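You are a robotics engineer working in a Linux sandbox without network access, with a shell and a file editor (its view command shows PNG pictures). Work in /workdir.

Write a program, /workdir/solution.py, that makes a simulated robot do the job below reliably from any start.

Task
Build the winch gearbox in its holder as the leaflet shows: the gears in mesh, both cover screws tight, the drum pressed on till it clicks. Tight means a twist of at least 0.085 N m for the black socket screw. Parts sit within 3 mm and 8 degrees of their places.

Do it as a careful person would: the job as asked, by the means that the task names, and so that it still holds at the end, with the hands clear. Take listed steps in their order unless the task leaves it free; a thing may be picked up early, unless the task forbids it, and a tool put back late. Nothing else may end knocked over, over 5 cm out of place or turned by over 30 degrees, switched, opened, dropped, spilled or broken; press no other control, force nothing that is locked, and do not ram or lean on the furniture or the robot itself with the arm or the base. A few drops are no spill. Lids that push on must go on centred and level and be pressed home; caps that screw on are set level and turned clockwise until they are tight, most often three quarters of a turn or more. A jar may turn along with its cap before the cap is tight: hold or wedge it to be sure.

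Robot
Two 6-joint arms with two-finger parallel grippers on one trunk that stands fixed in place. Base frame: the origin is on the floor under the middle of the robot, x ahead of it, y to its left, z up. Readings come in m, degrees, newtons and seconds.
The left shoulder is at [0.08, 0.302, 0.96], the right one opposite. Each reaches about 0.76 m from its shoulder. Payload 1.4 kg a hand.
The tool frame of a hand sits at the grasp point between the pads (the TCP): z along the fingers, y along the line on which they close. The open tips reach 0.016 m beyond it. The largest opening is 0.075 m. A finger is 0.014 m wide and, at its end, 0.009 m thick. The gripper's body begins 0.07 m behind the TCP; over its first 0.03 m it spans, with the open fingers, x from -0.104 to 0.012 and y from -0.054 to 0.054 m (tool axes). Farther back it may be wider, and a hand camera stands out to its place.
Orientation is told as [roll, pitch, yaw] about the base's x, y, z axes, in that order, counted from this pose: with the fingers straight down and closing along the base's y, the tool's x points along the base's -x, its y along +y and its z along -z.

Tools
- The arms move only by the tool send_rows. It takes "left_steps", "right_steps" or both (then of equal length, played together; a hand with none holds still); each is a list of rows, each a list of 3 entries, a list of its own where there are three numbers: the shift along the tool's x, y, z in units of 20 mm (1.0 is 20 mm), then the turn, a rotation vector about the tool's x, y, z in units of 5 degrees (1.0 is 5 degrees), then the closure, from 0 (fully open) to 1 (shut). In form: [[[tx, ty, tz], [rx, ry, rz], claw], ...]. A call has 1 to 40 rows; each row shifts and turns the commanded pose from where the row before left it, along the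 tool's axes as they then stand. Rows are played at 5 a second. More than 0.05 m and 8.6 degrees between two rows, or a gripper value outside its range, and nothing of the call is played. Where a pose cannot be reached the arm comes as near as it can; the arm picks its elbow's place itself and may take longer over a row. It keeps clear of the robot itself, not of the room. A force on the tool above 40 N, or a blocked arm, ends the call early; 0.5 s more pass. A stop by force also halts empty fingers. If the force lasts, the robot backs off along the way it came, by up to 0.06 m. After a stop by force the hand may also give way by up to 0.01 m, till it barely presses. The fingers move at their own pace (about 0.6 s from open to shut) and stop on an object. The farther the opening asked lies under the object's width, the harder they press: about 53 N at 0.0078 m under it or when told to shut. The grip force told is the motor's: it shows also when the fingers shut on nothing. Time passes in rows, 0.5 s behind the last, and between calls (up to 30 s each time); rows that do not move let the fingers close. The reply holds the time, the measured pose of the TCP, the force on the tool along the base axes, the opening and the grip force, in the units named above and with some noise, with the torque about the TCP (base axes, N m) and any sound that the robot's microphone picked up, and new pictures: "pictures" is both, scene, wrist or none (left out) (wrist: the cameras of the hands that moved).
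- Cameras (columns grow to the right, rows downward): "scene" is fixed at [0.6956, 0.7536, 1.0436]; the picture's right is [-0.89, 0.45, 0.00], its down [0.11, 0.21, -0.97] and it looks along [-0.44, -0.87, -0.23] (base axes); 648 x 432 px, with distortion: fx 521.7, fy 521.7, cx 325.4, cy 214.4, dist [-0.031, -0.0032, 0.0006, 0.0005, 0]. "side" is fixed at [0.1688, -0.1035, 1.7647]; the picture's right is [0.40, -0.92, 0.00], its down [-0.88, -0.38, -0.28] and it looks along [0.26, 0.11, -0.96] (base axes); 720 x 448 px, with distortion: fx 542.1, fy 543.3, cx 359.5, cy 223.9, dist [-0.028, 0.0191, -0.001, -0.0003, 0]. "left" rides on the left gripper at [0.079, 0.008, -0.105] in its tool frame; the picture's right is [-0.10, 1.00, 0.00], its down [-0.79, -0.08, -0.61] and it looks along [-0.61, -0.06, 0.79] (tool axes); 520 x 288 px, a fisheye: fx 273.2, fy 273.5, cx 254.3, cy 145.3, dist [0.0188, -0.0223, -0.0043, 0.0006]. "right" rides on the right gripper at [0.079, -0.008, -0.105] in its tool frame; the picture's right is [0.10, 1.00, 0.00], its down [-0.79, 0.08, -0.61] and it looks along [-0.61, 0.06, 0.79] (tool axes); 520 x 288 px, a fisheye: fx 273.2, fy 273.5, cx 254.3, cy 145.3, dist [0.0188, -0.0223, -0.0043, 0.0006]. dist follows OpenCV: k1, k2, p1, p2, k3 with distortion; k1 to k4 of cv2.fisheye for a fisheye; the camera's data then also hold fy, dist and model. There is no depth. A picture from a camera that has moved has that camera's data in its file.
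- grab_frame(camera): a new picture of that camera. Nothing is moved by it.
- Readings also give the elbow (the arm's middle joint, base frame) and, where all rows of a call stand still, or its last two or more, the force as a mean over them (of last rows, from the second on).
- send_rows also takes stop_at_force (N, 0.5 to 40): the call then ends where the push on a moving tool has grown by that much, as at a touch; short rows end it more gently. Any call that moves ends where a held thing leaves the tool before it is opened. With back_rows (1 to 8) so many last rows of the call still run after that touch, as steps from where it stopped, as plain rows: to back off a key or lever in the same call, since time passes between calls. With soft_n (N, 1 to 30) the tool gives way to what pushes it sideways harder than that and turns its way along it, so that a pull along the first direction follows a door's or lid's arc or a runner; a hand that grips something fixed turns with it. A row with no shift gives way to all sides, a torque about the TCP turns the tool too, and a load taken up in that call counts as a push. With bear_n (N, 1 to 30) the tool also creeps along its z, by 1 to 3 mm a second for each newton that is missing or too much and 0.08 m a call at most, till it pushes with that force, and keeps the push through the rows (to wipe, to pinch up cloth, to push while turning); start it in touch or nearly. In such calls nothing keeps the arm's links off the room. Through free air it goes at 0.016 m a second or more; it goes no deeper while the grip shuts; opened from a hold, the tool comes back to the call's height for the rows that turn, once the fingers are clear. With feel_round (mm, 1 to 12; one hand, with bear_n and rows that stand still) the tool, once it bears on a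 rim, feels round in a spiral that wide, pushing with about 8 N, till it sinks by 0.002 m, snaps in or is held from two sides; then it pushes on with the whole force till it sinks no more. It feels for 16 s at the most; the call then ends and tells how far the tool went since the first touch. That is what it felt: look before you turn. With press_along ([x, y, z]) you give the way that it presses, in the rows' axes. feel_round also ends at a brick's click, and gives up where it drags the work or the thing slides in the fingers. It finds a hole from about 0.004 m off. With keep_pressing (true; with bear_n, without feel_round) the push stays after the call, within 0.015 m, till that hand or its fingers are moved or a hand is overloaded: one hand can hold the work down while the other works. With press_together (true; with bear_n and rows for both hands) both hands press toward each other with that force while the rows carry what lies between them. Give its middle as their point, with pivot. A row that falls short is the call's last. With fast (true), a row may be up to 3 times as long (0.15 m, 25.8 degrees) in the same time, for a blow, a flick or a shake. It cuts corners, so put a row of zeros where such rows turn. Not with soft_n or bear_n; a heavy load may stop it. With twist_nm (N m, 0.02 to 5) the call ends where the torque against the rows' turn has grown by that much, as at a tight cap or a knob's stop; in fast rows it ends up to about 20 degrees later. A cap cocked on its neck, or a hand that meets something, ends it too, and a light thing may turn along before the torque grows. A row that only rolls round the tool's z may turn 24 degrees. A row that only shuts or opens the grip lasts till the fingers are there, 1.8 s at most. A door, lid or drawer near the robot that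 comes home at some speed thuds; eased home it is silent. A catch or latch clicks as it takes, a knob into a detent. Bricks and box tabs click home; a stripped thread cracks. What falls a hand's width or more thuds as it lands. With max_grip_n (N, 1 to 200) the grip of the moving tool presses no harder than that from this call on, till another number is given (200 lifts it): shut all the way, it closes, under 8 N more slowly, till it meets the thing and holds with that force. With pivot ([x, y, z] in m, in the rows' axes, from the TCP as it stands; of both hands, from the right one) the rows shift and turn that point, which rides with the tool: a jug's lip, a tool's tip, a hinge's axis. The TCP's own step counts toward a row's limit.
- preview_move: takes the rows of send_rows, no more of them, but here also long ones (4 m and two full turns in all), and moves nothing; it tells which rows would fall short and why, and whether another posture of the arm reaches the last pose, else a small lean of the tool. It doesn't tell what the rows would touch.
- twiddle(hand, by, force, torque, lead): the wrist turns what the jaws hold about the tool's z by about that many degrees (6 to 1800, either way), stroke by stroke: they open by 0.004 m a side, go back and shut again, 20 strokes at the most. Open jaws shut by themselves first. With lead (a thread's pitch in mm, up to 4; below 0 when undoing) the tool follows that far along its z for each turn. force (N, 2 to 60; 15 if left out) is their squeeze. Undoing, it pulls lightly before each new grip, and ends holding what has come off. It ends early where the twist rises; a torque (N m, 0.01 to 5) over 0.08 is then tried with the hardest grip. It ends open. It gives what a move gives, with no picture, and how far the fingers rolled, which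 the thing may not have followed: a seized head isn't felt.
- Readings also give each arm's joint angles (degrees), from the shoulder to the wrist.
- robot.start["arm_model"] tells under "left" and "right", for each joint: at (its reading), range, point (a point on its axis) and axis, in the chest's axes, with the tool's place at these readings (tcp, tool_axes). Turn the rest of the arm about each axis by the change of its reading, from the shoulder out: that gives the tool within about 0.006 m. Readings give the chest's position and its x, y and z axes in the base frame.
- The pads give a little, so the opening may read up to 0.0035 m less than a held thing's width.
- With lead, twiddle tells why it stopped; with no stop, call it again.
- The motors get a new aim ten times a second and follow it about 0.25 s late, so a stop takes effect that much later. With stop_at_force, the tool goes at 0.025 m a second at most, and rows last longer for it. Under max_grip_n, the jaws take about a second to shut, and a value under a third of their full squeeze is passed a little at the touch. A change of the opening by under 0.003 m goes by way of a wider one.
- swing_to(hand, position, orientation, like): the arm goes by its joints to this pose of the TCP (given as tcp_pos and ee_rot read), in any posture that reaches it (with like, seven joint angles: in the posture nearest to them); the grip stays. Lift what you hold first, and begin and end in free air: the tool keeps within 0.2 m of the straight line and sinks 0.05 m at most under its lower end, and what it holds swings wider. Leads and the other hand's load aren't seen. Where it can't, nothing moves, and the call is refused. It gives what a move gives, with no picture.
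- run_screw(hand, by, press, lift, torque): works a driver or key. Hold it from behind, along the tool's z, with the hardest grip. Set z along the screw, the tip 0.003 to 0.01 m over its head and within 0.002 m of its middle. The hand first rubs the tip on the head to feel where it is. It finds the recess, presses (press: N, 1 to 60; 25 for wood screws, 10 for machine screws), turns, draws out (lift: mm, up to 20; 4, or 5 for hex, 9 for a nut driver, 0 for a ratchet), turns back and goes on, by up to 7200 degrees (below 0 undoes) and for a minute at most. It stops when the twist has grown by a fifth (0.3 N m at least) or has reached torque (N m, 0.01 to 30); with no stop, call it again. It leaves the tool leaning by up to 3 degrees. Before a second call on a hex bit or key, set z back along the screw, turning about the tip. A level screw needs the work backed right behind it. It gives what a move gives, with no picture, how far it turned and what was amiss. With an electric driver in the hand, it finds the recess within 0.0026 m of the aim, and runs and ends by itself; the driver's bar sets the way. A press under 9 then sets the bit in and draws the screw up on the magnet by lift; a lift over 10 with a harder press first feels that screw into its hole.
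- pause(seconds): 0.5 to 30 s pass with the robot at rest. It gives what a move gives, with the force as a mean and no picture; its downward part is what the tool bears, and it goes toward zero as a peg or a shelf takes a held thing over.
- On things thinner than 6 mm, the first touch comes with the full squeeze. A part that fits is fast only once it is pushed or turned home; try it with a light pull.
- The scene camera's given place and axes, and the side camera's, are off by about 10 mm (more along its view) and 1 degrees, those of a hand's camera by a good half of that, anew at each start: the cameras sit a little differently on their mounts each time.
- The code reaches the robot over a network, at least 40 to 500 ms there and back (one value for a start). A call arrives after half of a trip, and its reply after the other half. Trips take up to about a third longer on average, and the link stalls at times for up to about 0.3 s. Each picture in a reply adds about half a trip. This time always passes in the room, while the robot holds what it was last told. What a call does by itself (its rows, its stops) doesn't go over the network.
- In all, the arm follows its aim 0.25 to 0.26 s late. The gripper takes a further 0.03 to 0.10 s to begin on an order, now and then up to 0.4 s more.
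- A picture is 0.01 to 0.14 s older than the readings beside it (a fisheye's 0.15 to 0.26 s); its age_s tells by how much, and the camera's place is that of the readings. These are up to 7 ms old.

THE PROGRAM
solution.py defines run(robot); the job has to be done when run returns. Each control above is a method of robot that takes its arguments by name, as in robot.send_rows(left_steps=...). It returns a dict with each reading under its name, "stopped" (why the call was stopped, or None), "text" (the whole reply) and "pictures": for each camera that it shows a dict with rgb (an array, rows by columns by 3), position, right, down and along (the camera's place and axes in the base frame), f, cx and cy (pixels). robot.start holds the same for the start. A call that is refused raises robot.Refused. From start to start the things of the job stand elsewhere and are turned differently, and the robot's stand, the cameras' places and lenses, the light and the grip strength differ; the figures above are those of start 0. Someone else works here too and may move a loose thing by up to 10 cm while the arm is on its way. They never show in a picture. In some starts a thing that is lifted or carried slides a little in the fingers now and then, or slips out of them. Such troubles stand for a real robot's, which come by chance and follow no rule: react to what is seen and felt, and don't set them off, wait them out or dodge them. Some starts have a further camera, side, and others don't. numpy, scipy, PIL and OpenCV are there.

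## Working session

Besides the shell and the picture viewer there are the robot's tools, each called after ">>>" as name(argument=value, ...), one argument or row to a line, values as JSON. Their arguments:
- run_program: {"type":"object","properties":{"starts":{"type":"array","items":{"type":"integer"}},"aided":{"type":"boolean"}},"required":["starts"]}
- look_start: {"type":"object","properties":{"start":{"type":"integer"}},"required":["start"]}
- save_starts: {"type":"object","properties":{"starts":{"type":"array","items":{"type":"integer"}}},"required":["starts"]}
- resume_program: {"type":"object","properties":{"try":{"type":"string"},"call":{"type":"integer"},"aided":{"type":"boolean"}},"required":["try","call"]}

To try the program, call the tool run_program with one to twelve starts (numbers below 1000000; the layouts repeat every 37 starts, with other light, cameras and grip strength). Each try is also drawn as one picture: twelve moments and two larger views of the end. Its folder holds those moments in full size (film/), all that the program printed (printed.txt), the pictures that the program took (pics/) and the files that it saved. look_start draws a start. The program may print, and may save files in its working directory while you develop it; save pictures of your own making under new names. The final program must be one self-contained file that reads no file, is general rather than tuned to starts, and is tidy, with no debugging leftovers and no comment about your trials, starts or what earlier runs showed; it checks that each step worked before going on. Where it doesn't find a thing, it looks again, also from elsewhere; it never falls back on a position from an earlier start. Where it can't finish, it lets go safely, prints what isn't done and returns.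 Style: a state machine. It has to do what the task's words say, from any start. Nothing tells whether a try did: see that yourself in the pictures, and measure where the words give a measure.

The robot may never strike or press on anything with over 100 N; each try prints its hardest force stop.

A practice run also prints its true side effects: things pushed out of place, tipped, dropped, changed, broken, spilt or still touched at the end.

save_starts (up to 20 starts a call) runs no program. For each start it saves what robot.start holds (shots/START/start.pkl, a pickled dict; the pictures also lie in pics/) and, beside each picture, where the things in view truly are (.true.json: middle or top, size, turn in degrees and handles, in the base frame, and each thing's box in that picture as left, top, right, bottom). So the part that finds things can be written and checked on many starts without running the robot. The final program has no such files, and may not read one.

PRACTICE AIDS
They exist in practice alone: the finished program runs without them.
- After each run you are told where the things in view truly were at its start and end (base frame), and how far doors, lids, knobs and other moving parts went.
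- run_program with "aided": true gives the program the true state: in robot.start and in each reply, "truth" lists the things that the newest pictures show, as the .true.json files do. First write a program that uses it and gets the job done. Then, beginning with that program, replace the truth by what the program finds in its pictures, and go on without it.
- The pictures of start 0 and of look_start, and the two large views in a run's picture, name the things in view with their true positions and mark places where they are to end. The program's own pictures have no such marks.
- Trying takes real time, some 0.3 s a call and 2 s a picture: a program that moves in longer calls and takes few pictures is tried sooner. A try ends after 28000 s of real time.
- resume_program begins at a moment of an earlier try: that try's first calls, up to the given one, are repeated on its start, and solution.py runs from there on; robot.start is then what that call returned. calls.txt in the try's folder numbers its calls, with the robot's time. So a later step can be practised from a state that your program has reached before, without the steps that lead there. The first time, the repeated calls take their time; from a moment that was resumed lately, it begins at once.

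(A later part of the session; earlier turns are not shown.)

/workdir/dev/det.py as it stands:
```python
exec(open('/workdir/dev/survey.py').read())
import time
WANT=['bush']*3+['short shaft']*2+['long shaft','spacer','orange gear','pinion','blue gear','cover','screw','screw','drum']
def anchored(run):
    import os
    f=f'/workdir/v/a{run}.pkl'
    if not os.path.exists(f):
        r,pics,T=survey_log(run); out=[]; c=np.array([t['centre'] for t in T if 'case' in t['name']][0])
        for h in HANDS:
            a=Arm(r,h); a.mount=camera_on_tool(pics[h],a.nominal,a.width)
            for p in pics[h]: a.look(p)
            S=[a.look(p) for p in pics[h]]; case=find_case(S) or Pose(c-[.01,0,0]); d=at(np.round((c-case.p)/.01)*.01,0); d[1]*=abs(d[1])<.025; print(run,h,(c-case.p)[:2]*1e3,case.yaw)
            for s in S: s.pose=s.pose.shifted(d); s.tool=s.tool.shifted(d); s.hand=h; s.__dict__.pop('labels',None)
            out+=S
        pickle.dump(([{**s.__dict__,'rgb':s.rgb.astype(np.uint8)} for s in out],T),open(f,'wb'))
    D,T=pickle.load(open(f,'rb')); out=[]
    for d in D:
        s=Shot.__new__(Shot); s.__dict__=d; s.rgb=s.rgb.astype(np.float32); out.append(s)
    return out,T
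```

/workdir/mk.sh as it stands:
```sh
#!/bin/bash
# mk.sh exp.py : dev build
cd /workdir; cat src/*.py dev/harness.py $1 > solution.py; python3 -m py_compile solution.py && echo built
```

```bash
cd /workdir && cat dev/t_plan.py; cat dev/jobdev.py; cat ex/e23.py; cat dev/harness.py
```

```text
exec(open('/workdir/dev/truthbench.py').read())
import time
for s in map(int,sys.argv[1:]):
    B,T=full_bench(s); A=fake_arms(s); t0=time.time(); o=''
    for step in LEAFLET:
        for _ in range(2):
            th=B.of_kind(step.kind); p=best(plan_fitting(A,B,t,step) for t in th) or best(plan_staging(A,B,t,step) for t in th)
            if not p: o+=f' NONE({step.kind} {np.round(th[0].pose.p[:2],2)})'; B.loose.remove(th[0]); B.fitted.append(Thing(step.kind,B.case@Pose([0,step.place,step.seat]))); break
            if p.step:
                o+=f' {step.kind[:2]}{p.arm.hand[0].upper()}{p.angles[1]}'+'n'*int(p.opening-GRIPS[step.kind].width<.01); B.loose.remove(p.thing); B.fitted.append(Thing(step.kind,p.goal)); break
            o+=f' [{p.arm.hand[0].upper()}{p.angles}]'; p.thing.pose=p.goal
    print(s,np.round(B.case.p[:2],2),f'{time.time()-t0:.0f}s',o,flush=True)
# ---- logging wrappers ----
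def _truth(kind, p):
    c = [t for t in REC.truth or [] if all(w in t['name'] for w in kind.split())]
    t = min(c, key=lambda t: norm(np.array(t['centre']) - p)) if c else None
    return t and (t['centre'], t['tilt'], t['yaw'])
def _sounds(r): return ' | '.join(l for l in r['text'].split('\n') if not any(k in l for k in ('left_', 'right_', 'chest', 't: ', 'joints allow', 'stopped in')))
def _state(name):
    f = getattr(Job, name)
    def g(self):
        L('==', name, self.todo[0].kind if self.todo else '')
        try: nxt = f(self)
        except Trouble as e: L('!! TROUBLE', e); raise
        if name == 'choose' and self.plan and self.todo:
            p = self.plan; L('   plan', p.thing.kind, mm(p.thing.pose.p), p.arm.hand, p.angles, mm(p.opening), 'goal', mm(p.goal.p), round((p.goal @ p.held().inv()).yaw), 'step' if p.step else 'ASIDE', p.merit, 'BLIND' * bool(p.blind), 'tilt', round((p.goal @ p.held().inv()).tilt))
        if name in ('search', 'examine'):
            t = self.thing; L('   found', t.kind, mm(t.middle), round(t.pose.yaw), round(t.lean), _truth(t.kind, t.middle), nxt.__name__)
        if name == 'survey':
            b = self.bench; L('   case', mm(b.case.p), b.case.yaw, 'block', b.block and mm(b.block.p), *[f'{t.kind}{"~" * int(not t.upright)} {np.round(t.pose.p * 1e3).astype(int)}' for t in b.loose])
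        return nxt
    g.__name__ = name; setattr(Job, name, g)
STATES = 'orient survey search examine choose approach grip carry set_down thread seat feel inspect take_again reach_screw run_down tighten check_screw press recover put_aside finish'.split()
_measure = Job.measure
def _m(self, shot, outline, pose, cov, search=2.0):
    out, share = _measure(self, shot, outline, pose, cov, search); who = sys._getframe(1).f_code.co_name
    L('     ', who, mm(out.p), 'd', dm(out.minus(pose)), f'share {share:.2f}', '' if shot.located else 'UNLOCATED', _truth(self.thing.kind, out.p) or '' if who != 'see_case' else '')
    if who != 'see_case':
        big = np.ptp(outline(UP)[0], axis=0).max() > .06; zoomed(shot, [(outline, out)], who, 165 if big else 70)
    return out, share
Job.measure = _m
_send = Arm.send
def _s(self, rows, aim=None, **k):
    if REC.t > CAP[0]: L('## CAP'); raise ValueError('cap')
    r = _send(self, rows, aim, **k); who = [sys._getframe(i).f_code.co_name for i in (1, 2, 3)]
    if who[0] == 'snap': return r
    p = (self.pose @ JOB.held).p if JOB.held else self.pose.p
    near = JOB.held and JOB.plan.step and JOB.bench.case.inv() @ p - [0, JOB.plan.step.place, 0]
    L('        ', who[2] if who[1] == 'sink' else '', who[1], who[0], len(rows), ('rel', mm(near)) if JOB.held and JOB.plan.step and norm(near[:2]) < .02 else mm(p), 'F', self.force.round(0), 'w', mm(self.width), 'STOP' * bool(r), ('T', self.value('wrist_torque')[2], round(self.pose.yaw)) if who[0] == 'twist' or who[1] == 'run_down' else '', _sounds(self.reply)[:300])
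    return r
Arm.send = _s
_look = Arm.look
def _l(self, picture=None):
    fresh = picture is None
    if fresh: picture = self.snap(); was = self.pose
    s = _look(self, picture); who = sys._getframe(1).f_code.co_name
    if fresh:
        rel = JOB.held and JOB.plan.step and who == 'thread' and mm(JOB.bench.case.inv() @ JOB.part.p - [0, JOB.plan.step.place, 0])
        L('      look', who, mm(self.pose.p - was.p), '' if s.located else 'UNLOCATED', rel if isinstance(rel, np.ndarray) else '')
    return s
Arm.look = _l
_sb = Job.see_block
def _sb1(self, shot):
    was = self.thing.pose.p; o = _sb(self, shot); L('      see_block', o, mm(self.thing.pose.p), mm(self.thing.pose.p - was), _truth(self.thing.kind, was)); return o
Job.see_block = _sb1
JOB = None; SKIP = (); _skips = [0]
def dev_main(robot):
    global JOB
    for n in STATES:
        if hasattr(Job, n): _state(n)
    JOB = Job(robot)
    if SKIP:
        f = Job.survey
        def survey(self):
            n = f(self); self.todo = [s for k, s in enumerate(LEAFLET) if k not in SKIP]; Job.survey = f; return n
        Job.survey = survey
    JOB.run()
def skip_failures(most=3):
    _recover = Job.recover
    def recover(self):
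        nxt = _recover(self)
        if not self.held and self.troubles > most:
            L('## SKIP STEP'); self.arm.set_opening(.05); self.plan = None; self.troubles = self.plans = 0; self.todo.pop(0); _skips[0] += 1
            return self.choose if _skips[0] < 4 else self.finish
        return nxt
    Job.recover = recover
CAP = [1900]
_lk = Thing.likeness
def _lk1(self, shot):
    o = _lk(self, shot)
    if sys._getframe(1).f_code.co_name in ('inspect', 'see_thing'): L('      likeness', o[0])
    return o
Thing.likeness = _lk1
_st = shaft_top
def shaft_top(shot, up):
    o = _st(shot, up); L('      shaft_top', mm(o[0]), o[1], _truth('steel shaft', up.p - UP * .025)); return o
CAP[0] = 2000
_done = Job.done
def _d(self):
    T = REC.truth or []; c = [t for t in T if 'gearbox case' in t['name']]
    for t in T if c else ():
        d = np.array(t['centre']) - c[0]['centre']
        if abs(d[0]) < .03 and abs(d[1]) < .07 and t['tilt'] > 20 and any(w in t['name'] for w in ('bush', 'shaft')):
            L('## BROKEN', t['name'], mm(d), t['tilt']); raise ValueError('broken')
    return _done(self)
Job.done = _d


# ---- dev only ----
import pickle, sys, io, time, traceback
np.set_printoptions(precision=4, suppress=True, linewidth=200)
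_G = globals()
class Rec:
    def __init__(s, robot):
        s.r = robot; s.log = [('start', {}, robot.start)]; s.Refused = robot.Refused; s.start = robot.start
        s.base = 0; s.f = open('log.pkl', 'wb'); pickle.dump(s.log[0], s.f); s.n = 0; s.t = 0; s.truth = {}
    def __getattr__(s, n):
        def f(**k):
            try:
                o = getattr(s.r, n)(**k)
            finally:
                s.n += 1
            pickle.dump((n, k, o), s.f); s.f.flush()
            if s.f.tell() > 33e6: s.f = open(f'log{s.n:05d}.pkl', 'wb')
            s.t = o.get('t', s.t)
            if o.get('truth'): s.truth = o['truth']
            if o.get('stopped') and 'changed by' not in o['stopped']: L('   STOP', o['stopped'][:120])
            return o
        return f
_logf = open('log.txt', 'w'); REC = None
def L(*a):
    print(f'{REC.base+REC.n:4d} {REC.t:6.1f}', *[f'{v:.2f}' if isinstance(v, (float, np.floating)) else v for v in a], file=_logf, flush=True)
def mm(v): return np.round(np.asarray(v) * 1e3, 1)
def dm(v): return np.round(np.asarray(v) * ([57.3] * 3 + [1e3] * 3), 1)
class _P(pickle.Pickler):
    def persistent_id(s, o):
        if o is REC: return 'robot'
        if isinstance(o, type) and _G.get(o.__name__) is o: return 'c:' + o.__name__
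        if callable(o) and _G.get(getattr(o, '__name__', '')) is o: return 'c:' + o.__name__
        for k, v in SHAPES.items():
            if o is v: return 's:' + k
    def reducer_override(s, o):
        if not isinstance(o, type) and _G.get(type(o).__name__) is type(o) and not isinstance(o, BaseException):
            return object.__new__, (type(o),), o.__dict__
        return NotImplemented
class _U(pickle.Unpickler):
    def persistent_load(s, k):
        return REC if k == 'robot' else _G[k[2:]] if k[0] == 'c' else SHAPES[k[2:]]
def checkpoint(state, note=''):
    n = REC.base + REC.n
    with open(f'state_{n}.pkl', 'wb') as f: _P(f).dump(state)
    L('== checkpoint', note)
def restore(run, n):
    REC.base = n
    return _U(open(f'/workdir/runs/{run}/state_{n}.pkl', 'rb')).load()
_npic = [0]
def show(s, pts=(), name='', zoom=2, box=None):
    im = np.clip((s.rgb / 255) ** 0.75 * 255, 0, 255)
    x0, y0, x1, y1 = [int(v) for v in (box if box is not None else (0, 0, 520, 288))]
    im = cv2.warpAffine(im, np.array([[zoom, 0, -x0 * zoom], [0, zoom, -y0 * zoom]], float), (int((x1 - x0) * zoom), int((y1 - y0) * zoom)), flags=cv2.INTER_CUBIC)
    im = np.ascontiguousarray(np.clip(im, 0, 255).astype(np.uint8))
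    for P, col in zip(pts, [(255, 255, 0), (255, 0, 255), (0, 255, 255)] * 9):
        for q in (s.project(P).reshape(-1, 2) - [x0, y0]) * zoom: cv2.circle(im, (int(round(q[0])), int(round(q[1]))), 1 if zoom > 2.5 else 0, col, -1)
    cv2.putText(im, f'{REC.base+REC.n} {name}', (2, 12), 0, .45, (255, 255, 255))
    cv2.imwrite(f'my_{REC.base+REC.n:04d}_{_npic[0]}.png', im[..., ::-1]); _npic[0] += 1
def drawn(s, outline, pose): return pose @ outline(pose.inv() @ s.pose.p)[0]
def zoomed(s, items, name='', half=55):
    pts = [drawn(s, o, p) for o, p in items]; c = s.project(pts[0].mean(0))
    show(s, pts, name, 165 / half, (c[0] - half, c[1] - half, c[0] + half, c[1] + half))
def run(robot):
    global REC
    REC = Rec(robot)
    try:
        dev_main(REC)
    except Exception:
        L(traceback.format_exc()); print(traceback.format_exc()[-600:])
```

```bash
cd /workdir && cp -r src src_v6 && sed -i "s/    for step in LEAFLET:/    for step in [q for q in LEAFLET if q.work=='fit']:/" dev/t_plan.py && (time timeout 500 python3 dev/mock.py 10 1 ex/none.py) 2>&1 | tail -15; tail -5 /tmp/mock/log.txt
```

```text
sim 854 calls 253 real 14 left 0

real	0m14.437s
user	0m14.217s
sys	0m0.307s
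 252  849.0       inspect [330.  28. 792.] d [0. 0. 0. 0. 0. 0.] share 0.70  
 252  849.0       likeness 0.00
 252  849.0 == choose 
 252  849.0 == finish 
 253  853.9           travel move 19 [240. 430. 952.] F [0 0 0] w 37.00   
```

```bash
cd /workdir && (timeout 560 python3 dev/t_plan.py $(seq 0 18) > /tmp/p1.txt 2>&1 &  timeout 560 python3 dev/t_plan.py $(seq 19 36) > /tmp/p2.txt 2>&1; wait); cat /tmp/p1.txt /tmp/p2.txt
```

```text
0 [0.34 0.06] 10s  buL0 buL12 buL8 shL8 shL8 loL8 spL-4 [R(48, 40, 0)] orL15n piL15 blL0 coR8 scL12 scL20 drR4
1 [0.38 0.  ] 8s  buL0 buR8 buR20 shL8 shL12 loL15 spL12 orL4 piL15 blR4 coR4 scR8 scL25 drL8n
2 [ 0.33 -0.05] 9s  buL0 buR12 buL8 shL8 shL8 loL12 spL12 orR-4 piL15 blR0 coR-4 scL8 scR8 drR0
3 [0.38 0.05] 8s  buL0 buL-8 buL25 shL8 shL8 loL12 spR12 orR8 piL15 blL4 [R(90, 30, 0)] coR8 scL8 scL8 drR8
4 [0.42 0.01] 9s  buL0 buL25 [R(60, 47, 0)] buL8 shL8 shL8 loL15 spR12 orR8 piL15 blR8 [R(70, 40, 0)] coR8 scR15 scR8 drR8
5 [0.38 0.02] 10s  buL0 buL12 buL8 shL12 shL15 loL20 spL12 orR4 [R(24, 40, 0)] piL15 blL4 coR8 scL-4 [R(24, 40, 0)] scR8 drR4
6 [ 0.33 -0.1 ] 9s  buL0 buR8 buR12 shR40 shL20 loR30 spL12 orR15 piR0 blR-4 coR-4 scR8 scL20 drR0
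7 [ 0.3  -0.06] 10s  buL4 buR8 buL25 shR25 shL8 loL8 spL8 [L(-144, 50, 0)] orR0 piR0 blR-4 coR0 scL8 scL8 drR-4
8 [0.28 0.05] 12s  buL0 buL25 buL-8 shL8 shL8 loL8 [R(120, 47, 0)] spR8 [R(36, -14, 0)] orR4 piL15 blL4 coR8 scL8 scR8 drL0
9 [ 0.33 -0.13] 10s  buL0 buR8 buR25 shR25 shL8 loR25 spR8 orR0 [L(-24, 25, 0)] piR8 blR-4 coR-4 scR8 scR20 drR-4
10 [0.33 0.05] 13s  buL0 buR8 buR12 shL8 shL8 loL8 spL12 orR4 piL15 blR4 coR8 scL8 scR8 [R(72, 50, 5)] drL0
11 [0.38 0.05] 11s  buL0 buL12 buL4 shL8 shL8 loL12 spL12 orR8 piL15 blR8 coR15 scL8 scL8 [L(0, 40, 0)] drL4
12 [0.39 0.02] 13s  buL0 buL12 buL8 shL8 shL15 loL20 spL12 orR4 piR8 blR8 coR12 scL20 scR25 drR4
13 [0.33 0.  ] 15s  buL0 buR8 buL8 shL8 shL8 loL8 spR8 orR4 piL15 [R(24, 30, 0)] blL4 coR0 scL8 scR8 drR4
14 [0.38 0.05] 13s  buL0 buL12 buL25 shL8 shL8 loL8 spL12 orL0 piL15 blR8 coR8 scL12 scL12 drR8
15 [ 0.38 -0.05] 19s  buL0 buL12 [R(84, 50, -5)] buR12 shR40 shL15 loL25 spL12 orR0 piR0 blR4 coR0 scR8 [L(-24, 40, 0)] scL15 drR4
16 [0.38 0.05] 11s  buL0 buL12 [L(24, 40, 0)] buL8 shL8 shL8 loL12 spR12 orR8 piL15 blR8 [L(-90, 47, 0)] coL15 scL8 [R(60, 47, 0)] scL8 drL4
17 [ 0.43 -0.1 ] 14s  buL8 buR8 buR12 shR40 shL25 loR30 [L(-12, 20, 0)] spR12 orR4 piR8 [R(0, 30, 0)] blR0 coR8 scR8 scR8 [R(12, 50, 0)] drR4
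18 [ 0.48 -0.05] 34s  NONE(bush [0.45 0.28]) buR8 NONE(bush [0.71 0.07]) shL40 shL40 loL40 spR15 [L(-24, 8, 0)] orR15 piR15 blR8 [R(-70, 50, 10)] [R(-90, 15, 0)] scL15 scR15 drR8
19 [0.38 0.  ] 10s  buL0 buR8 buR25 shL8 shL8 loL8 [L(-12, 25, 0)] spL12 orL4 piR8 blR4 coR15 scL8 scR8 drR4
20 [0.33 0.05] 10s  buL-4 buR8 buL12 shL8 shL8 loL8 [R(36, 30, 0)] spR8 orL0 piR4 blR4 coR8 scL8 scL4 drR4
21 [0.38 0.  ] 11s  buL0 buL25 [R(60, 45, 5)] buL8 shL8 shL12 loL15 spL12 orL4 piL15 blR4 coR12 scR8 scL20 drR4
22 [0.43 0.05] 9s  buL0 buR15 buL25 shL12 shL15 loL15 spL0 orR15 piL15 blR12 [R(70, 40, 0)] coR8 scL8 scL4 drR15
23 [0.38 0.  ] 7s  buL0 buL12 buL8 shL15 shL15 loL20 spL12 orR4 piL15 blR4 coR12 scL12 scR25 drR4
24 [0.33 0.05] 7s  buL0 buL12 buL8 shL8 shL8 loL8 spL12 orL-4 piR8 blR4 coR8 scL20 scL25 drR4
25 [0.48 0.1 ] 9s  buL0 buL8 buL20 shL40 shL40 loL40 spL12 orL8 [L(0, 30, 0)] piL15 blL-4 [R(75, 45, 0)] coL-4 scL8 scR25 drL8
26 [0.38 0.  ] 9s  buL0 buR8 buL20 shL8 shL12 loL15 spL12 orL4 [L(-12, 40, 0)] piL15 blR4 coR4 scR8 scR8 drR0
27 [ 0.31 -0.1 ] 10s  buL4 buR8 buL12 shR30 shR30 loR25 spR8 orR0 [R(12, 40, 0)] piR0 blR-4 coR-4 scR8 scR8 drR-4
28 [0.28 0.09] 9s  buL-4 buL25 buL8 shL4 shL8 loL8 spL8 [R(168, 47, 0)] orL-4 piR8 blL15 coR8 scL8 scR15 drL-4
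29 [0.33 0.  ] 9s  buL0 buR8 buL12 shL15 shL20 loL20 spL12 orL0 piL15 blL8 coR0 scL8 scR8 drL4
30 [0.38 0.  ] 10s  buL0 buL12 [L(-24, 30, 0)] buL8 shL15 shL20 loL20 spL12 orR4 piL15 [R(12, 30, 0)] blL8 coR4 scL8 scL8 drR4
31 [ 0.37 -0.  ] 11s  buL-4 buR8 buL8 shL8 shL8 loL15 spL12 orR8 piL15 blR4 coR15 scL8 [R(48, 47, 0)] scL8 drL4
32 [0.33 0.05] 13s  buL0 buL12 buL8 shL8 shL8 loL8 [L(-72, 40, 0)] spL-4 orL0 piL15 blR4 coR15 scL20 scR8 drL0
33 [0.38 0.  ] 15s  buL0 buR8 buL8 shL20 shL25 loL25 spR8 orR4 piL15 blL8 [L(-90, 50, 0)] coR8 scL8 scR8 drR4
34 [0.28 0.05] 18s  buL0 buR12 buL4 shL8 shL8 loL8 spL8 orL-4 [L(-36, -14, 0)] piL15 blR4 coR8 scL8 scL8 drR-4
35 [0.26 0.07] 18s  buL0 buL25 [R(60, -8, 0)] buL8 shL8 shL8 loL8 spL15 orL0 piL15 [R(0, -21, 0)] blL0 coR8 scR-4 scL25 [R(168, 47, 0)] drL-4
36 [ 0.38 -0.05] 11s  buL0 buL12 buL25 shR30 shL8 loL15 [L(-24, 40, 0)] spL12 orR0 piR8 blR0 coR0 scL8 scR15 drR12
```

```bash
cd /workdir && timeout 500 python3 dev/t_det.py 2>&1 | tail -30; ./mk.sh "dev/jobdev.py ex/e23.py"
```

```text
13 16s block [0.2 0.1] -0.1 cover [ 0.1 -0.4] 0.4 | screw 75 is socket screw 1
17 17s block [0.3 0.1] 0.3 cover [-0.3 -0.2] -0.0 | screw 75 is socket screw 3
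18 16s block [-0.2 -1. ] -0.0 cover [0.1 0.3] 0.6
21 12s block [ 0.3 -0.3] -0.3 cover [-0.1  0.4] -0.0
23 13s block [ 0.6 -0.3] -0.1 cover [-0.4  0.2] 0.4 | screw 75 is socket screw 1
27 13s block [0.3 0.1] -0.2 cover [-1.1 -0.6] -1.9
30 10s block [-0.1 -0.7] 0.1 cover [-0.2  0.1] -0.3
35 12s block [0.3 0.9] 0.2 cover [0.  0.4] -0.5
4 10s block [ 0.  -0.1] -0.3 cover [0.4 0. ] 0.4
7 12s block [0.1 0.5] -0.4 cover [-0.3 -0.8] 0.1
9 8s block [0.5 0.6] -0.5 cover [ 0.4 -0. ] 0.4
built
```

>>> run_program(
  starts=[8,27,15,25],
  aided=true,
)

```text
start 8: the program ran to its end; ended at 1092 s after 424 calls; force stops 0; side effects: none; picture: runs/037_start8/film.png
truly, at the start (base frame, m): bronze bush middle [0.264, 0.234, 0.747], turned -175.0 degrees; short steel shaft middle [0.521, 0.217, 0.769], turned -111.0 degrees; bronze bush middle [0.205, 0.056, 0.747], turned -9.0 degrees; short steel shaft middle [0.509, 0.186, 0.769], turned -111.0 degrees; bronze bush middle [0.312, 0.309, 0.747], turned 50.0 degrees; long steel shaft middle [0.497, 0.154, 0.777], turned -111.0 degrees; black spacer middle [0.201, 0.007, 0.744], turned 89.0 degrees; orange double gear middle [0.206, -0.148, 0.749], turned 87.0 degrees; white pinion middle [0.25, 0.285, 0.749], turned -86.0 degrees; blue output gear middle [0.37, 0.084, 0.744], turned 104.0 degrees; clear gearbox cover middle [0.378, -0.068, 0.753], turned -105.0 degrees; black socket screw middle [0.287, -0.065, 0.748], turned 103.0 degrees; black socket screw middle [0.311, -0.096, 0.748], turned 33.0 degrees; red winch drum middle [0.347, 0.207, 0.751], turned 42.0 degrees; purple gearbox case middle [0.28, 0.05, 0.763], turned -90.0 degrees; cover rest middle [0.379, -0.065, 0.745], turned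 -105.0 degrees
truly, at the end (base frame, m): bronze bush middle [0.28, 0.029, 0.755], turned 162.0 degrees; short steel shaft middle [0.279, 0.089, 0.769], turned -159.0 degrees; bronze bush middle [0.28, 0.059, 0.755], turned -109.0 degrees; short steel shaft middle [0.28, 0.059, 0.77], turned 175.0 degrees; bronze bush middle [0.28, 0.089, 0.755], turned -2.0 degrees; long steel shaft middle [0.28, 0.029, 0.777], turned -138.0 degrees; black spacer middle [0.28, 0.029, 0.766], turned 64.0 degrees; orange double gear middle [0.28, 0.059, 0.771], turned 110.0 degrees; white pinion middle [0.279, 0.089, 0.771], turned -105.0 degrees; blue output gear middle [0.28, 0.029, 0.775], turned -170.0 degrees; clear gearbox cover middle [0.28, 0.051, 0.785], turned -90.0 degrees; black socket screw middle [0.28, 0.108, 0.786], turned -128.0 degrees; black socket screw middle [0.28, -0.008, 0.786], turned 164.0 degrees; red winch drum middle [0.28, 0.029, 0.803], turned 27.0 degrees; address label middle [0.396, 0.44, 0.815], turned -90.0 degrees; teal mailer right inner wall middle [0.288, 0.584, 0.741], turned to -0.0 degrees (shut 90.0, open 0.0)
truly, parts that move: teal mailer right inner wall turns from 90 (shut) to 0 (open) degrees: -0 at the start, -0 to -0 on the way, -0 at the end
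run_down: the part has slipped out of the fingers
approach: the drum is not where it was

start 27: the program ran to its end; ended at 609 s after 235 calls; force stops 0; side effects: none; picture: runs/037_start27/film.png
truly, at the start (base frame, m): bronze bush middle [0.444, 0.143, 0.747], turned 107.0 degrees; short steel shaft middle [0.524, 0.06, 0.769], turned -92.0 degrees; bronze bush middle [0.259, 0.015, 0.747], turned -42.0 degrees; short steel shaft middle [0.523, 0.026, 0.769], turned -92.0 degrees; bronze bush middle [0.529, 0.128, 0.747], turned -138.0 degrees; long steel shaft middle [0.522, -0.008, 0.777], turned -92.0 degrees; black spacer middle [0.239, -0.192, 0.744], turned -135.0 degrees; orange double gear middle [0.348, 0.058, 0.749], turned -124.0 degrees; white pinion middle [0.599, -0.013, 0.749], turned -79.0 degrees; blue output gear middle [0.378, -0.251, 0.744], turned 121.0 degrees; clear gearbox cover middle [0.536, -0.222, 0.753], turned -88.0 degrees; black socket screw middle [0.508, -0.162, 0.764], turned -51.0 degrees; black socket screw middle [0.306, -0.246, 0.748], turned 162.0 degrees; red winch drum middle [0.407, -0.118, 0.751], turned -130.0 degrees; teal mailer right inner wall middle [0.338, 0.434, 0.741], turned to -0.0 degrees (shut 90.0, open 0.0); teal mailer right wall top middle [0.338, 0.463, 0.741], turned to -0.0 degrees (shut 90.0, open 0.0)
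truly, at the end (base frame, m): bronze bush middle [0.33, -0.063, 0.755], turned 48.0 degrees; short steel shaft middle [0.33, -0.092, 0.77], turned -128.0 degrees; bronze bush middle [0.33, -0.122, 0.755], turned -42.0 degrees; short steel shaft middle [0.33, -0.063, 0.769], turned -67.0 degrees; bronze bush middle [0.331, -0.092, 0.755], turned -173.0 degrees; long steel shaft middle [0.33, -0.122, 0.777], turned -92.0 degrees; black spacer middle [0.33, -0.122, 0.766], turned 178.0 degrees; orange double gear middle [0.33, -0.092, 0.771], turned -52.0 degrees; white pinion middle [0.599, -0.013, 0.749], turned -79.0 degrees; blue output gear middle [0.378, -0.251, 0.744], turned 121.0 degrees; clear gearbox cover middle [0.536, -0.222, 0.753], turned -88.0 degrees; black socket screw middle [0.508, -0.162, 0.764], turned -51.0 degrees; black socket screw middle [0.306, -0.246, 0.748], turned 162.0 degrees; red winch drum middle [0.407, -0.118, 0.751], turned -130.0 degrees; teal mailer right front ear middle [0.262, 0.499, 0.741], turned to -0.0 degrees (shut 90.0, open 0.0); teal mailer right inner wall middle [0.338, 0.434, 0.741], turned to -0.0 degrees (shut 90.0, open 0.0)
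truly, parts that move: teal mailer right inner wall turns from 90 (shut) to 0 (open) degrees: -0 at the start, -0 to -0 on the way, -0 at the end; teal mailer right wall top turns from 90 (shut) to 0 (open) degrees: -0 at the start, -0 to -0 on the way, -0 at the end; teal mailer right front ear turns from 90 (shut) to 0 (open) degrees: -0 at the start, -0 to -0 on the way, -0 at the end
grip: the pinion is not where it was
search: the hand did not get to its place
search: the hand did not get to its place
search: the hand did not get to its place
search: the hand did not get to its place
search: the hand did not get to its place
search: the hand did not get to its place
search: the hand did not get to its place
finish: the hand did not get to its place
not done: fit the pinion
not done: fit the blue gear
not done: fit the cover
not done: fit the screw
not done: fit the screw
not done: start the screw
not done: tighten the screw
not done: tighten the screw
not done: fit the drum

start 15: the program ran to its end; ended at 441 s after 155 calls; force stops 0; side effects: none; picture: runs/037_start15/film.png
truly, at the start (base frame, m): bronze bush middle [0.473, 0.132, 0.747], turned 97.0 degrees; short steel shaft middle [0.542, 0.111, 0.769], turned -91.0 degrees; bronze bush middle [0.628, -0.039, 0.747], turned -106.0 degrees; short steel shaft middle [0.541, 0.077, 0.769], turned -91.0 degrees; bronze bush middle [0.332, 0.215, 0.747], turned 115.0 degrees; long steel shaft middle [0.541, 0.043, 0.777], turned -91.0 degrees; black spacer middle [0.418, 0.095, 0.744], turned -87.0 degrees; orange double gear middle [0.416, -0.292, 0.749], turned -76.0 degrees; white pinion middle [0.342, 0.077, 0.749], turned 13.0 degrees; blue output gear middle [0.297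, -0.037, 0.744], turned -53.0 degrees; clear gearbox cover middle [0.524, -0.212, 0.753], turned -96.0 degrees; black socket screw middle [0.626, 0.024, 0.748], turned -44.0 degrees; black socket screw middle [0.42, -0.237, 0.748], turned -78.0 degrees; red winch drum middle [0.313, -0.173, 0.751], turned 149.0 degrees; purple gearbox case middle [0.38, -0.05, 0.763], turned -90.0 degrees; red-handled hex key middle [0.54, -0.059, 0.789], turned -91.0 degrees
truly, at the end (base frame, m): bronze bush middle [0.381, -0.072, 0.755], turned 109.0 degrees; short steel shaft middle [0.54, 0.109, 0.769], turned -94.0 degrees; bronze bush middle [0.442, 0.152, 0.748], turned 161.0 degrees; short steel shaft middle [0.537, 0.076, 0.769], turned -94.0 degrees; bronze bush middle [0.38, -0.012, 0.755], turned 45.0 degrees; long steel shaft middle [0.535, 0.042, 0.777], turned -94.0 degrees; black spacer middle [0.418, 0.095, 0.744], turned -87.0 degrees; orange double gear middle [0.416, -0.292, 0.749], turned -76.0 degrees; white pinion middle [0.342, 0.077, 0.749], turned 13.0 degrees; blue output gear middle [0.297, -0.037, 0.744], turned -53.0 degrees; clear gearbox cover middle [0.524, -0.212, 0.753], turned -96.0 degrees; black socket screw middle [0.626, 0.024, 0.748], turned -44.0 degrees; black socket screw middle [0.42, -0.237, 0.748], turned -78.0 degrees; red winch drum middle [0.313, -0.173, 0.751], turned 149.0 degrees; teal mailer right inner wall middle [0.388, 0.484, 0.741], turned to -0.0 degrees (shut 90.0, open 0.0); teal mailer right wall top middle [0.388, 0.513, 0.741], turned to -0.0 degrees (shut 90.0, open 0.0)
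truly, parts that move: teal mailer right front ear turns from 90 (shut) to 0 (open) degrees: -0 at the start, -0 to -0 on the way, -0 at the end; teal mailer right inner wall turns from 90 (shut) to 0 (open) degrees: -0 at the start, -0 to -0 on the way, -0 at the end; teal mailer right wall top turns from 90 (shut) to 0 (open) degrees: -0 at the start, -0 to -0 on the way, -0 at the end
grip: the fingers stand 0 mm apart on the bush
examine: the bush is not where it was
choose: no way was found to take the bush
carry: the fingers stand 13 mm apart on the bush
carry: the fingers stand 13 mm apart on the bush
carry: the fingers stand 13 mm apart on the bush
carry: the fingers stand 13 mm apart on the bush
carry: the fingers stand 13 mm apart on the bush
not done: fit the bush
not done: fit the short shaft
not done: fit the short shaft
not done: fit the long shaft
not done: fit the spacer
not done: fit the orange gear
not done: fit the pinion
not done: fit the blue gear
not done: fit the cover
not done: fit the screw
not done: fit the screw
not done: start the screw
not done: tighten the screw
not done: tighten the screw
not done: fit the drum

start 25: the program ran to its end; ended at 203 s after 74 calls; force stops 0; side effects: none; picture: runs/037_start25/film.png
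truly, at the start (base frame, m): bronze bush middle [0.551, 0.215, 0.747], turned -138.0 degrees; short steel shaft middle [0.679, 0.27, 0.769], turned -86.0 degrees; bronze bush middle [0.557, 0.083, 0.747], turned 79.0 degrees; short steel shaft middle [0.682, 0.236, 0.769], turned -86.0 degrees; bronze bush middle [0.463, 0.219, 0.747], turned -108.0 degrees; long steel shaft middle [0.684, 0.202, 0.777], turned -86.0 degrees; black spacer middle [0.418, 0.417, 0.744], turned -70.0 degrees; orange double gear middle [0.397, 0.062, 0.749], turned -144.0 degrees; white pinion middle [0.653, 0.362, 0.749], turned 106.0 degrees; blue output gear middle [0.442, -0.103, 0.744], turned -1.0 degrees; clear gearbox cover middle [0.626, -0.081, 0.753], turned -97.0 degrees; black socket screw middle [0.568, -0.029, 0.748], turned -70.0 degrees; black socket screw middle [0.376, 0.25, 0.748], turned -22.0 degrees; red winch drum middle [0.403, 0.133, 0.751], turned 144.0 degrees; purple gearbox case middle [0.48, 0.1, 0.763], turned -90.0 degrees; address label middle [0.596, 0.49, 0.815], turned -90.0 degrees
truly, at the end (base frame, m): bronze bush middle [0.551, 0.215, 0.747], turned -138.0 degrees; short steel shaft middle [0.679, 0.27, 0.769], turned -86.0 degrees; bronze bush middle [0.557, 0.083, 0.747], turned 79.0 degrees; short steel shaft middle [0.682, 0.236, 0.769], turned -86.0 degrees; bronze bush middle [0.463, 0.219, 0.747], turned -108.0 degrees; long steel shaft middle [0.684, 0.202, 0.777], turned -86.0 degrees; black spacer middle [0.418, 0.417, 0.744], turned -70.0 degrees; orange double gear middle [0.397, 0.062, 0.749], turned -144.0 degrees; white pinion middle [0.653, 0.362, 0.749], turned 106.0 degrees; blue output gear middle [0.442, -0.103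, 0.744], turned -1.0 degrees; clear gearbox cover middle [0.626, -0.081, 0.753], turned -97.0 degrees; black socket screw middle [0.568, -0.029, 0.748], turned -70.0 degrees; black socket screw middle [0.376, 0.25, 0.748], turned -22.0 degrees; red winch drum middle [0.403, 0.133, 0.751], turned 144.0 degrees; teal mailer right front ear middle [0.411, 0.7, 0.741], turned to -0.0 degrees (shut 90.0, open 0.0); teal mailer right inner wall middle [0.488, 0.634, 0.741], turned to -0.0 degrees (shut 90.0, open 0.0)
truly, parts that move: teal mailer right front ear turns from 90 (shut) to 0 (open) degrees: -0 at the start, -0 to -0 on the way, -0 at the end; teal mailer right inner wall turns from 90 (shut) to 0 (open) degrees: -0 at the start, -0 to -0 on the way, -0 at the end
survey: the hand did not get to its place
survey: the hand did not get to its place
survey: the hand did not get to its place
survey: the hand did not get to its place
survey: the hand did not get to its place
survey: the hand did not get to its place
survey: the hand did not get to its place
survey: the hand did not get to its place
finish: the hand did not get to its place
not done: fit the bush
not done: fit the bush
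not done: fit the bush
not done: fit the short shaft
not done: fit the short shaft
not done: fit the long shaft
not done: fit the spacer
not done: fit the orange gear
not done: fit the pinion
not done: fit the blue gear
not done: fit the cover
not done: fit the screw
not done: fit the screw
not done: start the screw
not done: tighten the screw
not done: tighten the screw
not done: fit the drum
```

```bash
cd /workdir; cat lg.sh; W=200 ./lg.sh 037_start25 0 80 | cut -c1-220 | head -70; cat src/c_arm.py
```

```text
#!/bin/bash
# lg.sh RUN from to : compact log
awk -v a=$2 -v b=$3 '$1>=a && $1<=b' /workdir/runs/$1/log.txt | sed -E 's/ +/ /g; s/\[ /[/g; s/\(.rel., array\(//; s/\)\)//; s/\.([] ,])/\1/g' | cut -d' ' -f2,4- | cut -c1-${W:-170}
0 == orient bush
1 travel move 26 [238.7 -431.5 952.1] F [0 1 2] w 74.80 
3 travel move 19 [249.4 19.6 921.7] F [-1 0 1] w 74.90 
5 travel move 10 [330 59.5 881.3] F [-1 1 0] w 74.90 
7 travel move 12 [358.8 -0.7 917.1] F [3 -3 0] w 74.90 
8 == survey bush
9 travel move 11 [372.3 162.7 879.9] F [-2 -0 1] w 74.90 
11 travel move 9 [471.3 172.5 871.3] F [-7 2 -1] w 74.90 
13 travel move 10 [581 218 877.3] F [4 -1 0] w 74.90 
15 travel move 16 [554 341.7 878.3] F [-1 -1 -1] w 74.90 
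17 travel move 18 [532.9 402.4 872.1] F [-4 -0 -1] w 74.90 
19 travel move 19 [468.5 302.4 871.5] F [-7 -2 -1] w 74.90 
21 travel move 12 [373.6 349.7 886 ] F [-0 -0 2] w 74.90 
23 travel move 12 [239.6 432.3 953 ] F [2 -0 2] w 74.90 
24 travel move 22 [359.2 -45.3 880.3] F [-4 -3 -0] w 74.80 
26 travel move 9 [407.9 -83 875.2] F [-6 -4 -2] w 74.80 
28 travel move 11 [526.2 -74.4 877.2] F [7 3 0] w 74.80 
30 travel move 16 [546.5 -182.2 880.9] F [3 2 -1] w 74.80 
30 !! TROUBLE the hand did not get to its place
30 == recover bush
30 == survey bush
31 travel move 13 [351.6 -64.2 896 ] F [3 2 0] w 74.80 right hand out of reach, approached as far as the arm can: row 11 (row 11: joint 4 at its end (1 is at the shoulder); short by 0.009 m and 0.0 de
31 !! TROUBLE the hand did not get to its place
31 == recover bush
31 == survey bush
32 travel move 7 [351.4 -47.9 878.6] F [-6 -4 -1] w 74.80 
34 travel move 9 [412.3 -82.8 874.4] F [-6 -5 -3] w 74.80 
36 travel move 10 [518.6 -76.6 878 ] F [-8 -4 -1] w 74.80 
38 travel move 16 [536.5 -186 876.6] F [6 1 0] w 74.80 
40 travel move 20 [483 -240.3 875.4] F [-8 -3 -2] w 74.80 
42 travel move 20 [425.2 -189.5 881.1] F [-6 -1 -2] w 74.80 right hand out of reach, approached as far as the arm can: row 13 (row 13: joint 4 at its end (1 is at the shoulder); short by 0.007 m and 3
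42 !! TROUBLE the hand did not get to its place
42 == recover bush
42 == survey bush
43 travel move 11 [349.4 -44.8 882.2] F [-6 -5 -0] w 74.80 
45 travel move 9 [354.7 -47.2 882.9] F [-8 -5 -2] w 74.80 right hand out of reach, approached as far as the arm can: row 3 (row 3: joint 4 at its end (1 is at the shoulder); short by 0.018 m and 1.0 d
45 !! TROUBLE the hand did not get to its place
45 == recover bush
45 == survey bush
46 travel move 7 [353 -48.8 881.1] F [-5 -4 -1] w 74.80 
48 travel move 9 [410.8 -83.7 875.5] F [-7 -4 -2] w 74.80 
50 travel move 11 [520.3 -77.8 879.2] F [-5 -3 -0] w 74.80 
52 travel move 16 [536.2 -186.2 879.7] F [0 -0 1] w 74.80 
54 travel move 21 [483.2 -239.5 873.3] F [0 -2 -0] w 74.80 
56 travel move 20 [454.4 -129.7 869.5] F [-10 -2 -2] w 74.80 
58 travel move 10 [366 -152.5 889.6] F [3 0 1] w 74.80 
58 !! TROUBLE the hand did not get to its place
58 == recover bush
58 == survey bush
59 travel move 9 [354 -45.7 882.4] F [-5 -4 -1] w 74.80 
61 travel move 9 [410.5 -81.2 875.3] F [-6 -4 -2] w 74.80 
63 travel move 10 [527 -74.8 879.6] F [-6 -4 -1] w 74.80 
65 travel move 16 [538 -185 877.1] F [4 -0 -0] w 74.80 
67 travel move 20 [482.6 -239.3 875.2] F [-8 -3 -2] w 74.80 
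69 travel move 20 [446.3 -228.1 877.7] F [7 3 -1] w 74.80 right hand out of reach, approached as far as the arm can: row 6 (row 6: joint 4 at its end (1 is at the shoulder); short by 0.004 m and 3.0 d
69 !! TROUBLE the hand did not get to its place
69 == recover bush
69 == survey bush
70 travel move 16 [431 -202.6 879.8] F [5 2 -2] w 74.80 right hand out of reach, approached as far as the arm can: row 4 (row 4: joint 4 at its end (1 is at the shoulder); short by 0.01 m and 2.0 degr
70 !! TROUBLE the hand did not get to its place
70 == recover bush
70 == survey bush
71 travel move 15 [350.3 -44.3 882.3] F [-5 -4 -2] w 74.80 
73 travel move 9 [360.9 -52.9 883.5] F [5 4 -1] w 74.80 right hand out of reach, approached as far as the arm can: row 3 (row 3: joint 4 at its end (1 is at the shoulder); short by 0.01 m and 1.0 degr
73 !! TROUBLE the hand did not get to its place
73 == finish bush
74 travel move 22 [238.4 -435.9 967 ] F [-2 -0 1] w 74.80 
74 !! TROUBLE the hand did not get to its place
# --------------------------------------------------------------------------
# The arms
# --------------------------------------------------------------------------

UPPER_ARM, FOREARM, WRIST_LINK = 0.264, 0.2522, 0.074
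WRIST_IN_TOOL = np.array([-0.044, 0.0, -0.1663])
ELBOW_CRANK = 13.76
PLAY = 0.009                                # radians: more than the play of the first joint
BEAM_CORNER = np.array([0.142, 0.833])      # x and z of the front top edge of the robot's trunk
HAND_BALLS = np.array([[85, 0, -115, 38], [-12, 23, -50, 47], [-12, -23, -50, 47]]) * MM
SQUARES = np.array([[i, j, 0] for i in range(-2, 3) for j in range(-2, 3)]) * GRID


def arm_base(hand):
    return np.array([0.06, 0.3 * SIDE[hand], 0.96])


def posture(hand, pose):
    """Points on the six joint axes, those axes, and how far the pose is within reach.

    The last is a length: the least of what is left of the arm's stretch, of the room before
    the trunk and of the joints' ranges, with a degree counted as two millimetres.
    """
    base, wrist, fingers = arm_base(hand), pose @ WRIST_IN_TOOL, pose.R[:, 2]
    out = unit(at(wrist - base, 0))
    pitch = np.array([-out[1], out[0], 0.0])
    link = unit(fingers - pitch * (fingers @ pitch))
    shoulder, knuckle = base + 0.02 * out, wrist - WRIST_LINK * link
    span = norm(knuckle - shoulder)
    reach = min(span, UPPER_ARM + FOREARM - 1e-5)
    upper = (np.arctan2((knuckle - shoulder) @ out, knuckle[2] - shoulder[2])
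             - np.arccos(min(1, (UPPER_ARM ** 2 + reach ** 2 - FOREARM ** 2) / (2 * UPPER_ARM * reach))))
    bend = np.arccos((reach ** 2 - UPPER_ARM ** 2 - FOREARM ** 2) / (2 * UPPER_ARM * FOREARM))
    elbow = shoulder + UPPER_ARM * (np.sin(upper) * out + np.cos(upper) * UP)
    swivel = cross(pitch, link)
    elbow_angle = np.degrees(bend) + ELBOW_CRANK
    wrist_angle = wrap(np.degrees(np.arctan2(link @ out, link[2]) - upper) - elbow_angle)
    roll_angle = np.degrees(np.arccos(np.clip(swivel @ pose.R[:, 0], -1, 1)))
    across = -SIDE[hand] * np.degrees(np.arctan2(out[1], out[0]))
    beam = norm(np.maximum((pose @ HAND_BALLS[:, :3])[:, ::2] - BEAM_CORNER, 0)) - HAND_BALLS[:, 3]
    spare = min(UPPER_ARM + FOREARM - span, beam.min(),
                2 * MM * min(170 - elbow_angle, 88 - abs(wrist_angle), 118 - roll_angle, 66 - across))
    return (np.array([base, shoulder, elbow, knuckle, wrist, wrist]),
            np.array([UP, pitch, pitch, pitch, swivel, fingers]), spare)


class Correction:
    """Maps the pose that an arm reads to its true pose over the mat; learnt from pictures.

    Its terms are six joint offsets, the sag of four joints under their load, and a small
    turn and shift of the tool and a shift of the base.
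    """
    MEAN = np.r_[np.zeros(6), np.radians([0.02, 0.15, 0.5, 0.4]), np.zeros(9)]
    SIGMA = np.r_[np.radians([0.5, 0.5, 0.8, 1.6, 1.5, 1.5, 0.03, 0.12, 0.2, 0.3, 0.35, 0.35, 0.35]),
                  np.array([1.5, 1.5, 1.5, 20, 20, 2]) * MM]
    MASSES = np.array([1.0, 1.0, 0.45, 0.4, 0.7])
    SCATTER = np.diag(np.square(np.r_[np.radians([0.28] * 3), [1.0 * MM] * 3]))

    def __init__(self, hand):
        self.hand = hand
        self.terms = self.MEAN.copy()
        self.covariance = np.diag(self.SIGMA ** 2)
        self.looks = []             # the latest readings, each with the pose that was seen at it
        self.rests = []             # and with what the terms leave unexplained of that

    def model(self, read):
        """The true pose by the terms alone, and how it changes with them."""
        points, axes, _ = posture(self.hand, read)
        centres = np.array([(points[1] + points[2]) / 2, (points[2] + points[3]) / 2,
                            0.3 * points[3] + 0.7 * points[4], points[4], read @ np.array([-0.04, 0, -0.1])])
        moments = (cross(UP, axes[1:5, None]) * (centres - points[1:5, None])).sum(2)
        loads = -9.81 * np.triu(moments) @ self.MASSES
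        angles = self.terms[:6] + np.r_[0, self.terms[6:10] * loads, 0]
        pose = read @ Pose(self.terms[13:16], turn(self.terms[10:13]))
        for point, axis, angle in zip(points[::-1], axes[::-1], angles[::-1]):
            R = turn(axis * angle)
            pose = Pose(point - R @ point, R) @ pose
        joints = np.r_[axes.T, cross(axes, pose.p - points).T]
        tool = np.kron(np.eye(2), pose.R)
        return pose.shifted(self.terms[16:]), np.c_[joints, joints[:, 1:5] * loads, tool, np.eye(6)[:, 3:]]

    def true(self, read):
        rest = np.zeros(6)
        for where, miss in self.rests:
            away = norm(read.p - where.p) + angle_between(read.R, where.R) * 2 * MM
            rest += (miss - rest) * np.exp(-(away / 0.06) ** 2)
        return self.model(read)[0].nudged(rest)

    def read(self, true, rounds=4):
        """The reading at which the tool truly has this pose."""
        pose = true
        for _ in range(rounds):
            pose = pose.nudged(true.minus(self.true(pose)))
        return pose

    def doubt(self, read):
        J = self.model(read)[1]
        return J @ self.covariance @ J.T + self.SCATTER

    def learn(self, read, seen, covariance):
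        """Takes in a pose that is known but for whole squares of the grid; None if it can't be."""
        pose, J = self.model(read)
        spread = J @ self.covariance @ J.T + self.SCATTER + covariance
        expected = self.true(read)
        misses = np.array([seen.shifted(shift).minus(expected) for shift in SQUARES])
        surprises = (misses * np.linalg.solve(spread, misses.T).T).sum(1)
        if surprises.min() > 70:
            return None
        seen = seen.shifted(SQUARES[surprises.argmin()])
        miss = seen.minus(pose)
        gain = self.covariance @ J.T @ np.linalg.inv(spread * max(1, miss @ np.linalg.solve(spread, miss) / 15))
        self.terms = self.terms + gain @ miss
        self.covariance = self.covariance - gain @ J @ self.covariance
        self.looks = self.looks[-2:] + [(read, seen)]
        self.rests = [(where, pose.minus(self.model(where)[0])) for where, pose in self.looks]
        return seen

    def shift_base(self, shift):
        self.terms[16:] += shift
        self.looks = []


class Arm:
    """One arm with its gripper and camera. All poses given to it and by it are true poses."""

    def __init__(self, robot, hand):
        self.robot, self.hand = robot, hand
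        self.correction = Correction(hand)
        self.reply = robot.start
        self.aim = self.reading()
        self.claw = 0.0
        self.nominal = self.reading().inv() @ camera_pose(robot.start['pictures'][hand])
        self.mount = None
        self.barred = []            # poses that have proved to be of no use
        self.clicked = False        # whether a catch has been heard since this was last cleared

    def value(self, name):
        return self.reply[f'{self.hand}_{name}']

    def reading(self):
        about_x, about_y, about_z = (turn(v) for v in np.diag(np.radians(self.value('ee_rot'))))
        return Pose(self.value('tcp_pos'), about_z @ about_y @ about_x @ FINGERS_DOWN)

    @property
    def pose(self):
        return self.correction.true(self.reading())

    @property
    def width(self):
        return self.value('gripper_width')

    @property
    def force(self):
        return np.array(self.reply.get(f'{self.hand}_mean force', self.value('wrist_force')))

    def spare(self, pose, rise=0.0):
        """How far a pose is within reach, and the one so much above it."""
        read = self.correction.read(pose, 1)
        return min(posture(self.hand, read.shifted(UP * z))[2] for z in {0.0, rise})

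    def beside(self, pose):
        """A pose from which the way to this one takes up the first joint's play, always to the same side."""
        return pose.shifted(cross(pose.p - arm_base(self.hand), UP) * PLAY)

    def rows(self, start, goal, step, swing=8.0):
        """Rows that lead straight from one commanded pose to another."""
        local = start.inv() @ goal
        twist = rotvec(local.R)
        count = int(np.ceil(max(norm(local.p) / step, np.degrees(norm(twist)) / swing, 1e-6)))
        return [[(turn(-twist * k / count) @ local.p / count / 0.02).tolist(),
                 (np.degrees(twist) / count / 5).tolist(), self.claw] for k in range(count)]

    def still(self, count):
        return [[[0, 0, 0], [0, 0, 0], self.claw]] * count

    def send(self, rows, aim=None, **options):
        """Plays rows, and tells why they were stopped. aim is where they leave the command."""
        for k in range(0, len(rows), 40):
            self.reply = self.robot.send_rows(**{f'{self.hand}_steps': rows[k:k + 40]}, **options)
            self.clicked |= any(sound in str(self.reply.get('heard')) for sound in ('snap', 'click'))
            if self.reply['stopped']:
                break
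        lost = aim is None or self.reply['stopped'] or 'out of reach' in self.reply['text']
        self.aim = self.reading() if lost else aim
        if 'left the tool' in (self.reply['stopped'] or ''):
            raise Trouble('the part has slipped out of the fingers')
        return self.reply['stopped']

    def path(self, poses, step, swing=8.0):
        """Rows through these poses, and the commanded pose at their end."""
        rows, aim = [], self.aim
        for pose in poses:
            goal = self.correction.read(pose)
            rows += self.rows(aim, goal, step, swing)
            aim = goal
        return rows, aim

    def can_pass(self, poses):
        """Whether the robot says that the arm would get through these poses."""
        rows, _ = self.path(poses[::-(1 + len(poses) // 40)][::-1], 1.0, 180)
        return 'fall short' not in self.robot.preview_move(**{f'{self.hand}_steps': rows})['text']

    def move(self, *poses, step=0.03, learn=0.0, opening=None, **options):
        """Goes through the poses on straight lines, with the fingers set first; why it was stopped, if it was.

        The joints' friction leaves the hand off its command. What it leaves after a way down
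        repeats itself, and the share learn of it is taken out of the ways that follow.
        """
        if opening is not None:
            self.claw = 1 - opening / OPENING
        rows, aim = self.path(poses, step)
        stopped = self.send(self.still(2 * (opening is not None)) + rows, aim, **options)
        now = self.reading()
        self.aim = self.aim.toward(now, 0.8 if norm(self.aim.p - now.p) > 4.5 * MM else learn)
        return stopped

    def touch(self, depth, force):
        """Goes slowly straight down, by depth at the most; whether the hand met something."""
        start = self.aim
        goal = self.shifted_aim(-UP * depth)
        stopped = self.send(self.rows(start, goal, 1.5 * MM), goal, stop_at_force=force)
        if stopped:
            now = self.reading()
            self.aim = start.toward(goal, (start.p[2] - now.p[2]) / (start.p[2] - goal.p[2])).toward(now, 0.3)
        return bool(stopped)

    def shifted_aim(self, way):
        now = self.reading()
        return self.aim.nudged(self.correction.read(self.correction.true(now).shifted(way)).minus(now))

    def shift(self, way, step=2 * MM, settle=0, **options):
        """Goes on by this way from where the command stands."""
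        aim = self.shifted_aim(way)
        return self.send(self.rows(self.aim, aim, step) + self.still(settle), aim, **options)

    def twist(self, angle, torque):
        """Turns the tool slowly about its own z, by angle at the most; whether it met this torque."""
        count = int(np.ceil(angle / 2))
        rows = [[[0, 0, 0], [0, 0, angle / count / 5], self.claw]] * count
        return 'torque' in (self.send(rows, self.aim @ Pose([0, 0, 0], spin(angle)), twist_nm=torque) or '')

    def wiggle(self, point, yaws, sink=0.0, **options):
        """Turns through these angles about the upright line through a point, sinking at the start."""
        now = self.reading()
        true = self.correction.true(now)
        rows, aim = [], self.aim
        for count, yaw in enumerate(yaws, 1):
            pose = Pose(point + spin(yaw) @ (true.p - point) - UP * sink * min(1, count / 3), spin(yaw) @ true.R)
            goal = self.aim.nudged(self.correction.read(pose).minus(now))
            rows += self.rows(aim, goal, 0.01)
            aim = goal
        return self.send(rows, aim, **options)

    def set_opening(self, width, **options):
        self.claw = float(np.clip(1 - width / OPENING, 0, 1))
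        return self.send(self.still(2), self.aim, **options)

    def snap(self):
        """A picture with the pose that the arm reads. Pictures are late, so the arm rests for a row first."""
        self.send(self.still(1), self.aim, pictures='wrist')
        return dict(self.reply['pictures'][self.hand], read=self.reading())

    def look(self, picture=None):
        """A picture with the camera's true pose. What it tells is learnt by the correction."""
        picture = picture or self.snap()
        read = picture['read']
        tool = self.correction.true(read)
        shot = Shot(picture, tool @ self.mount)
        shot.hidden = gripper_mask(shot, tool, self.width)
        lever = np.eye(6)
        lever[3:, :3] = cross(np.eye(3), shot.pose.p - tool.p).T
        doubt = lever @ self.correction.doubt(read) @ lever.T
        found = locate_on_grid(shot, 2.5 * np.sqrt(np.diag(doubt)))
        back = np.linalg.inv(lever)
        seen = found and self.correction.learn(read, found[0] @ self.mount.inv(), back @ found[1] @ back.T)
        shot.located = seen is not None
        shot.tool = seen or tool
        shot.pose = shot.tool @ self.mount
        return shot
```

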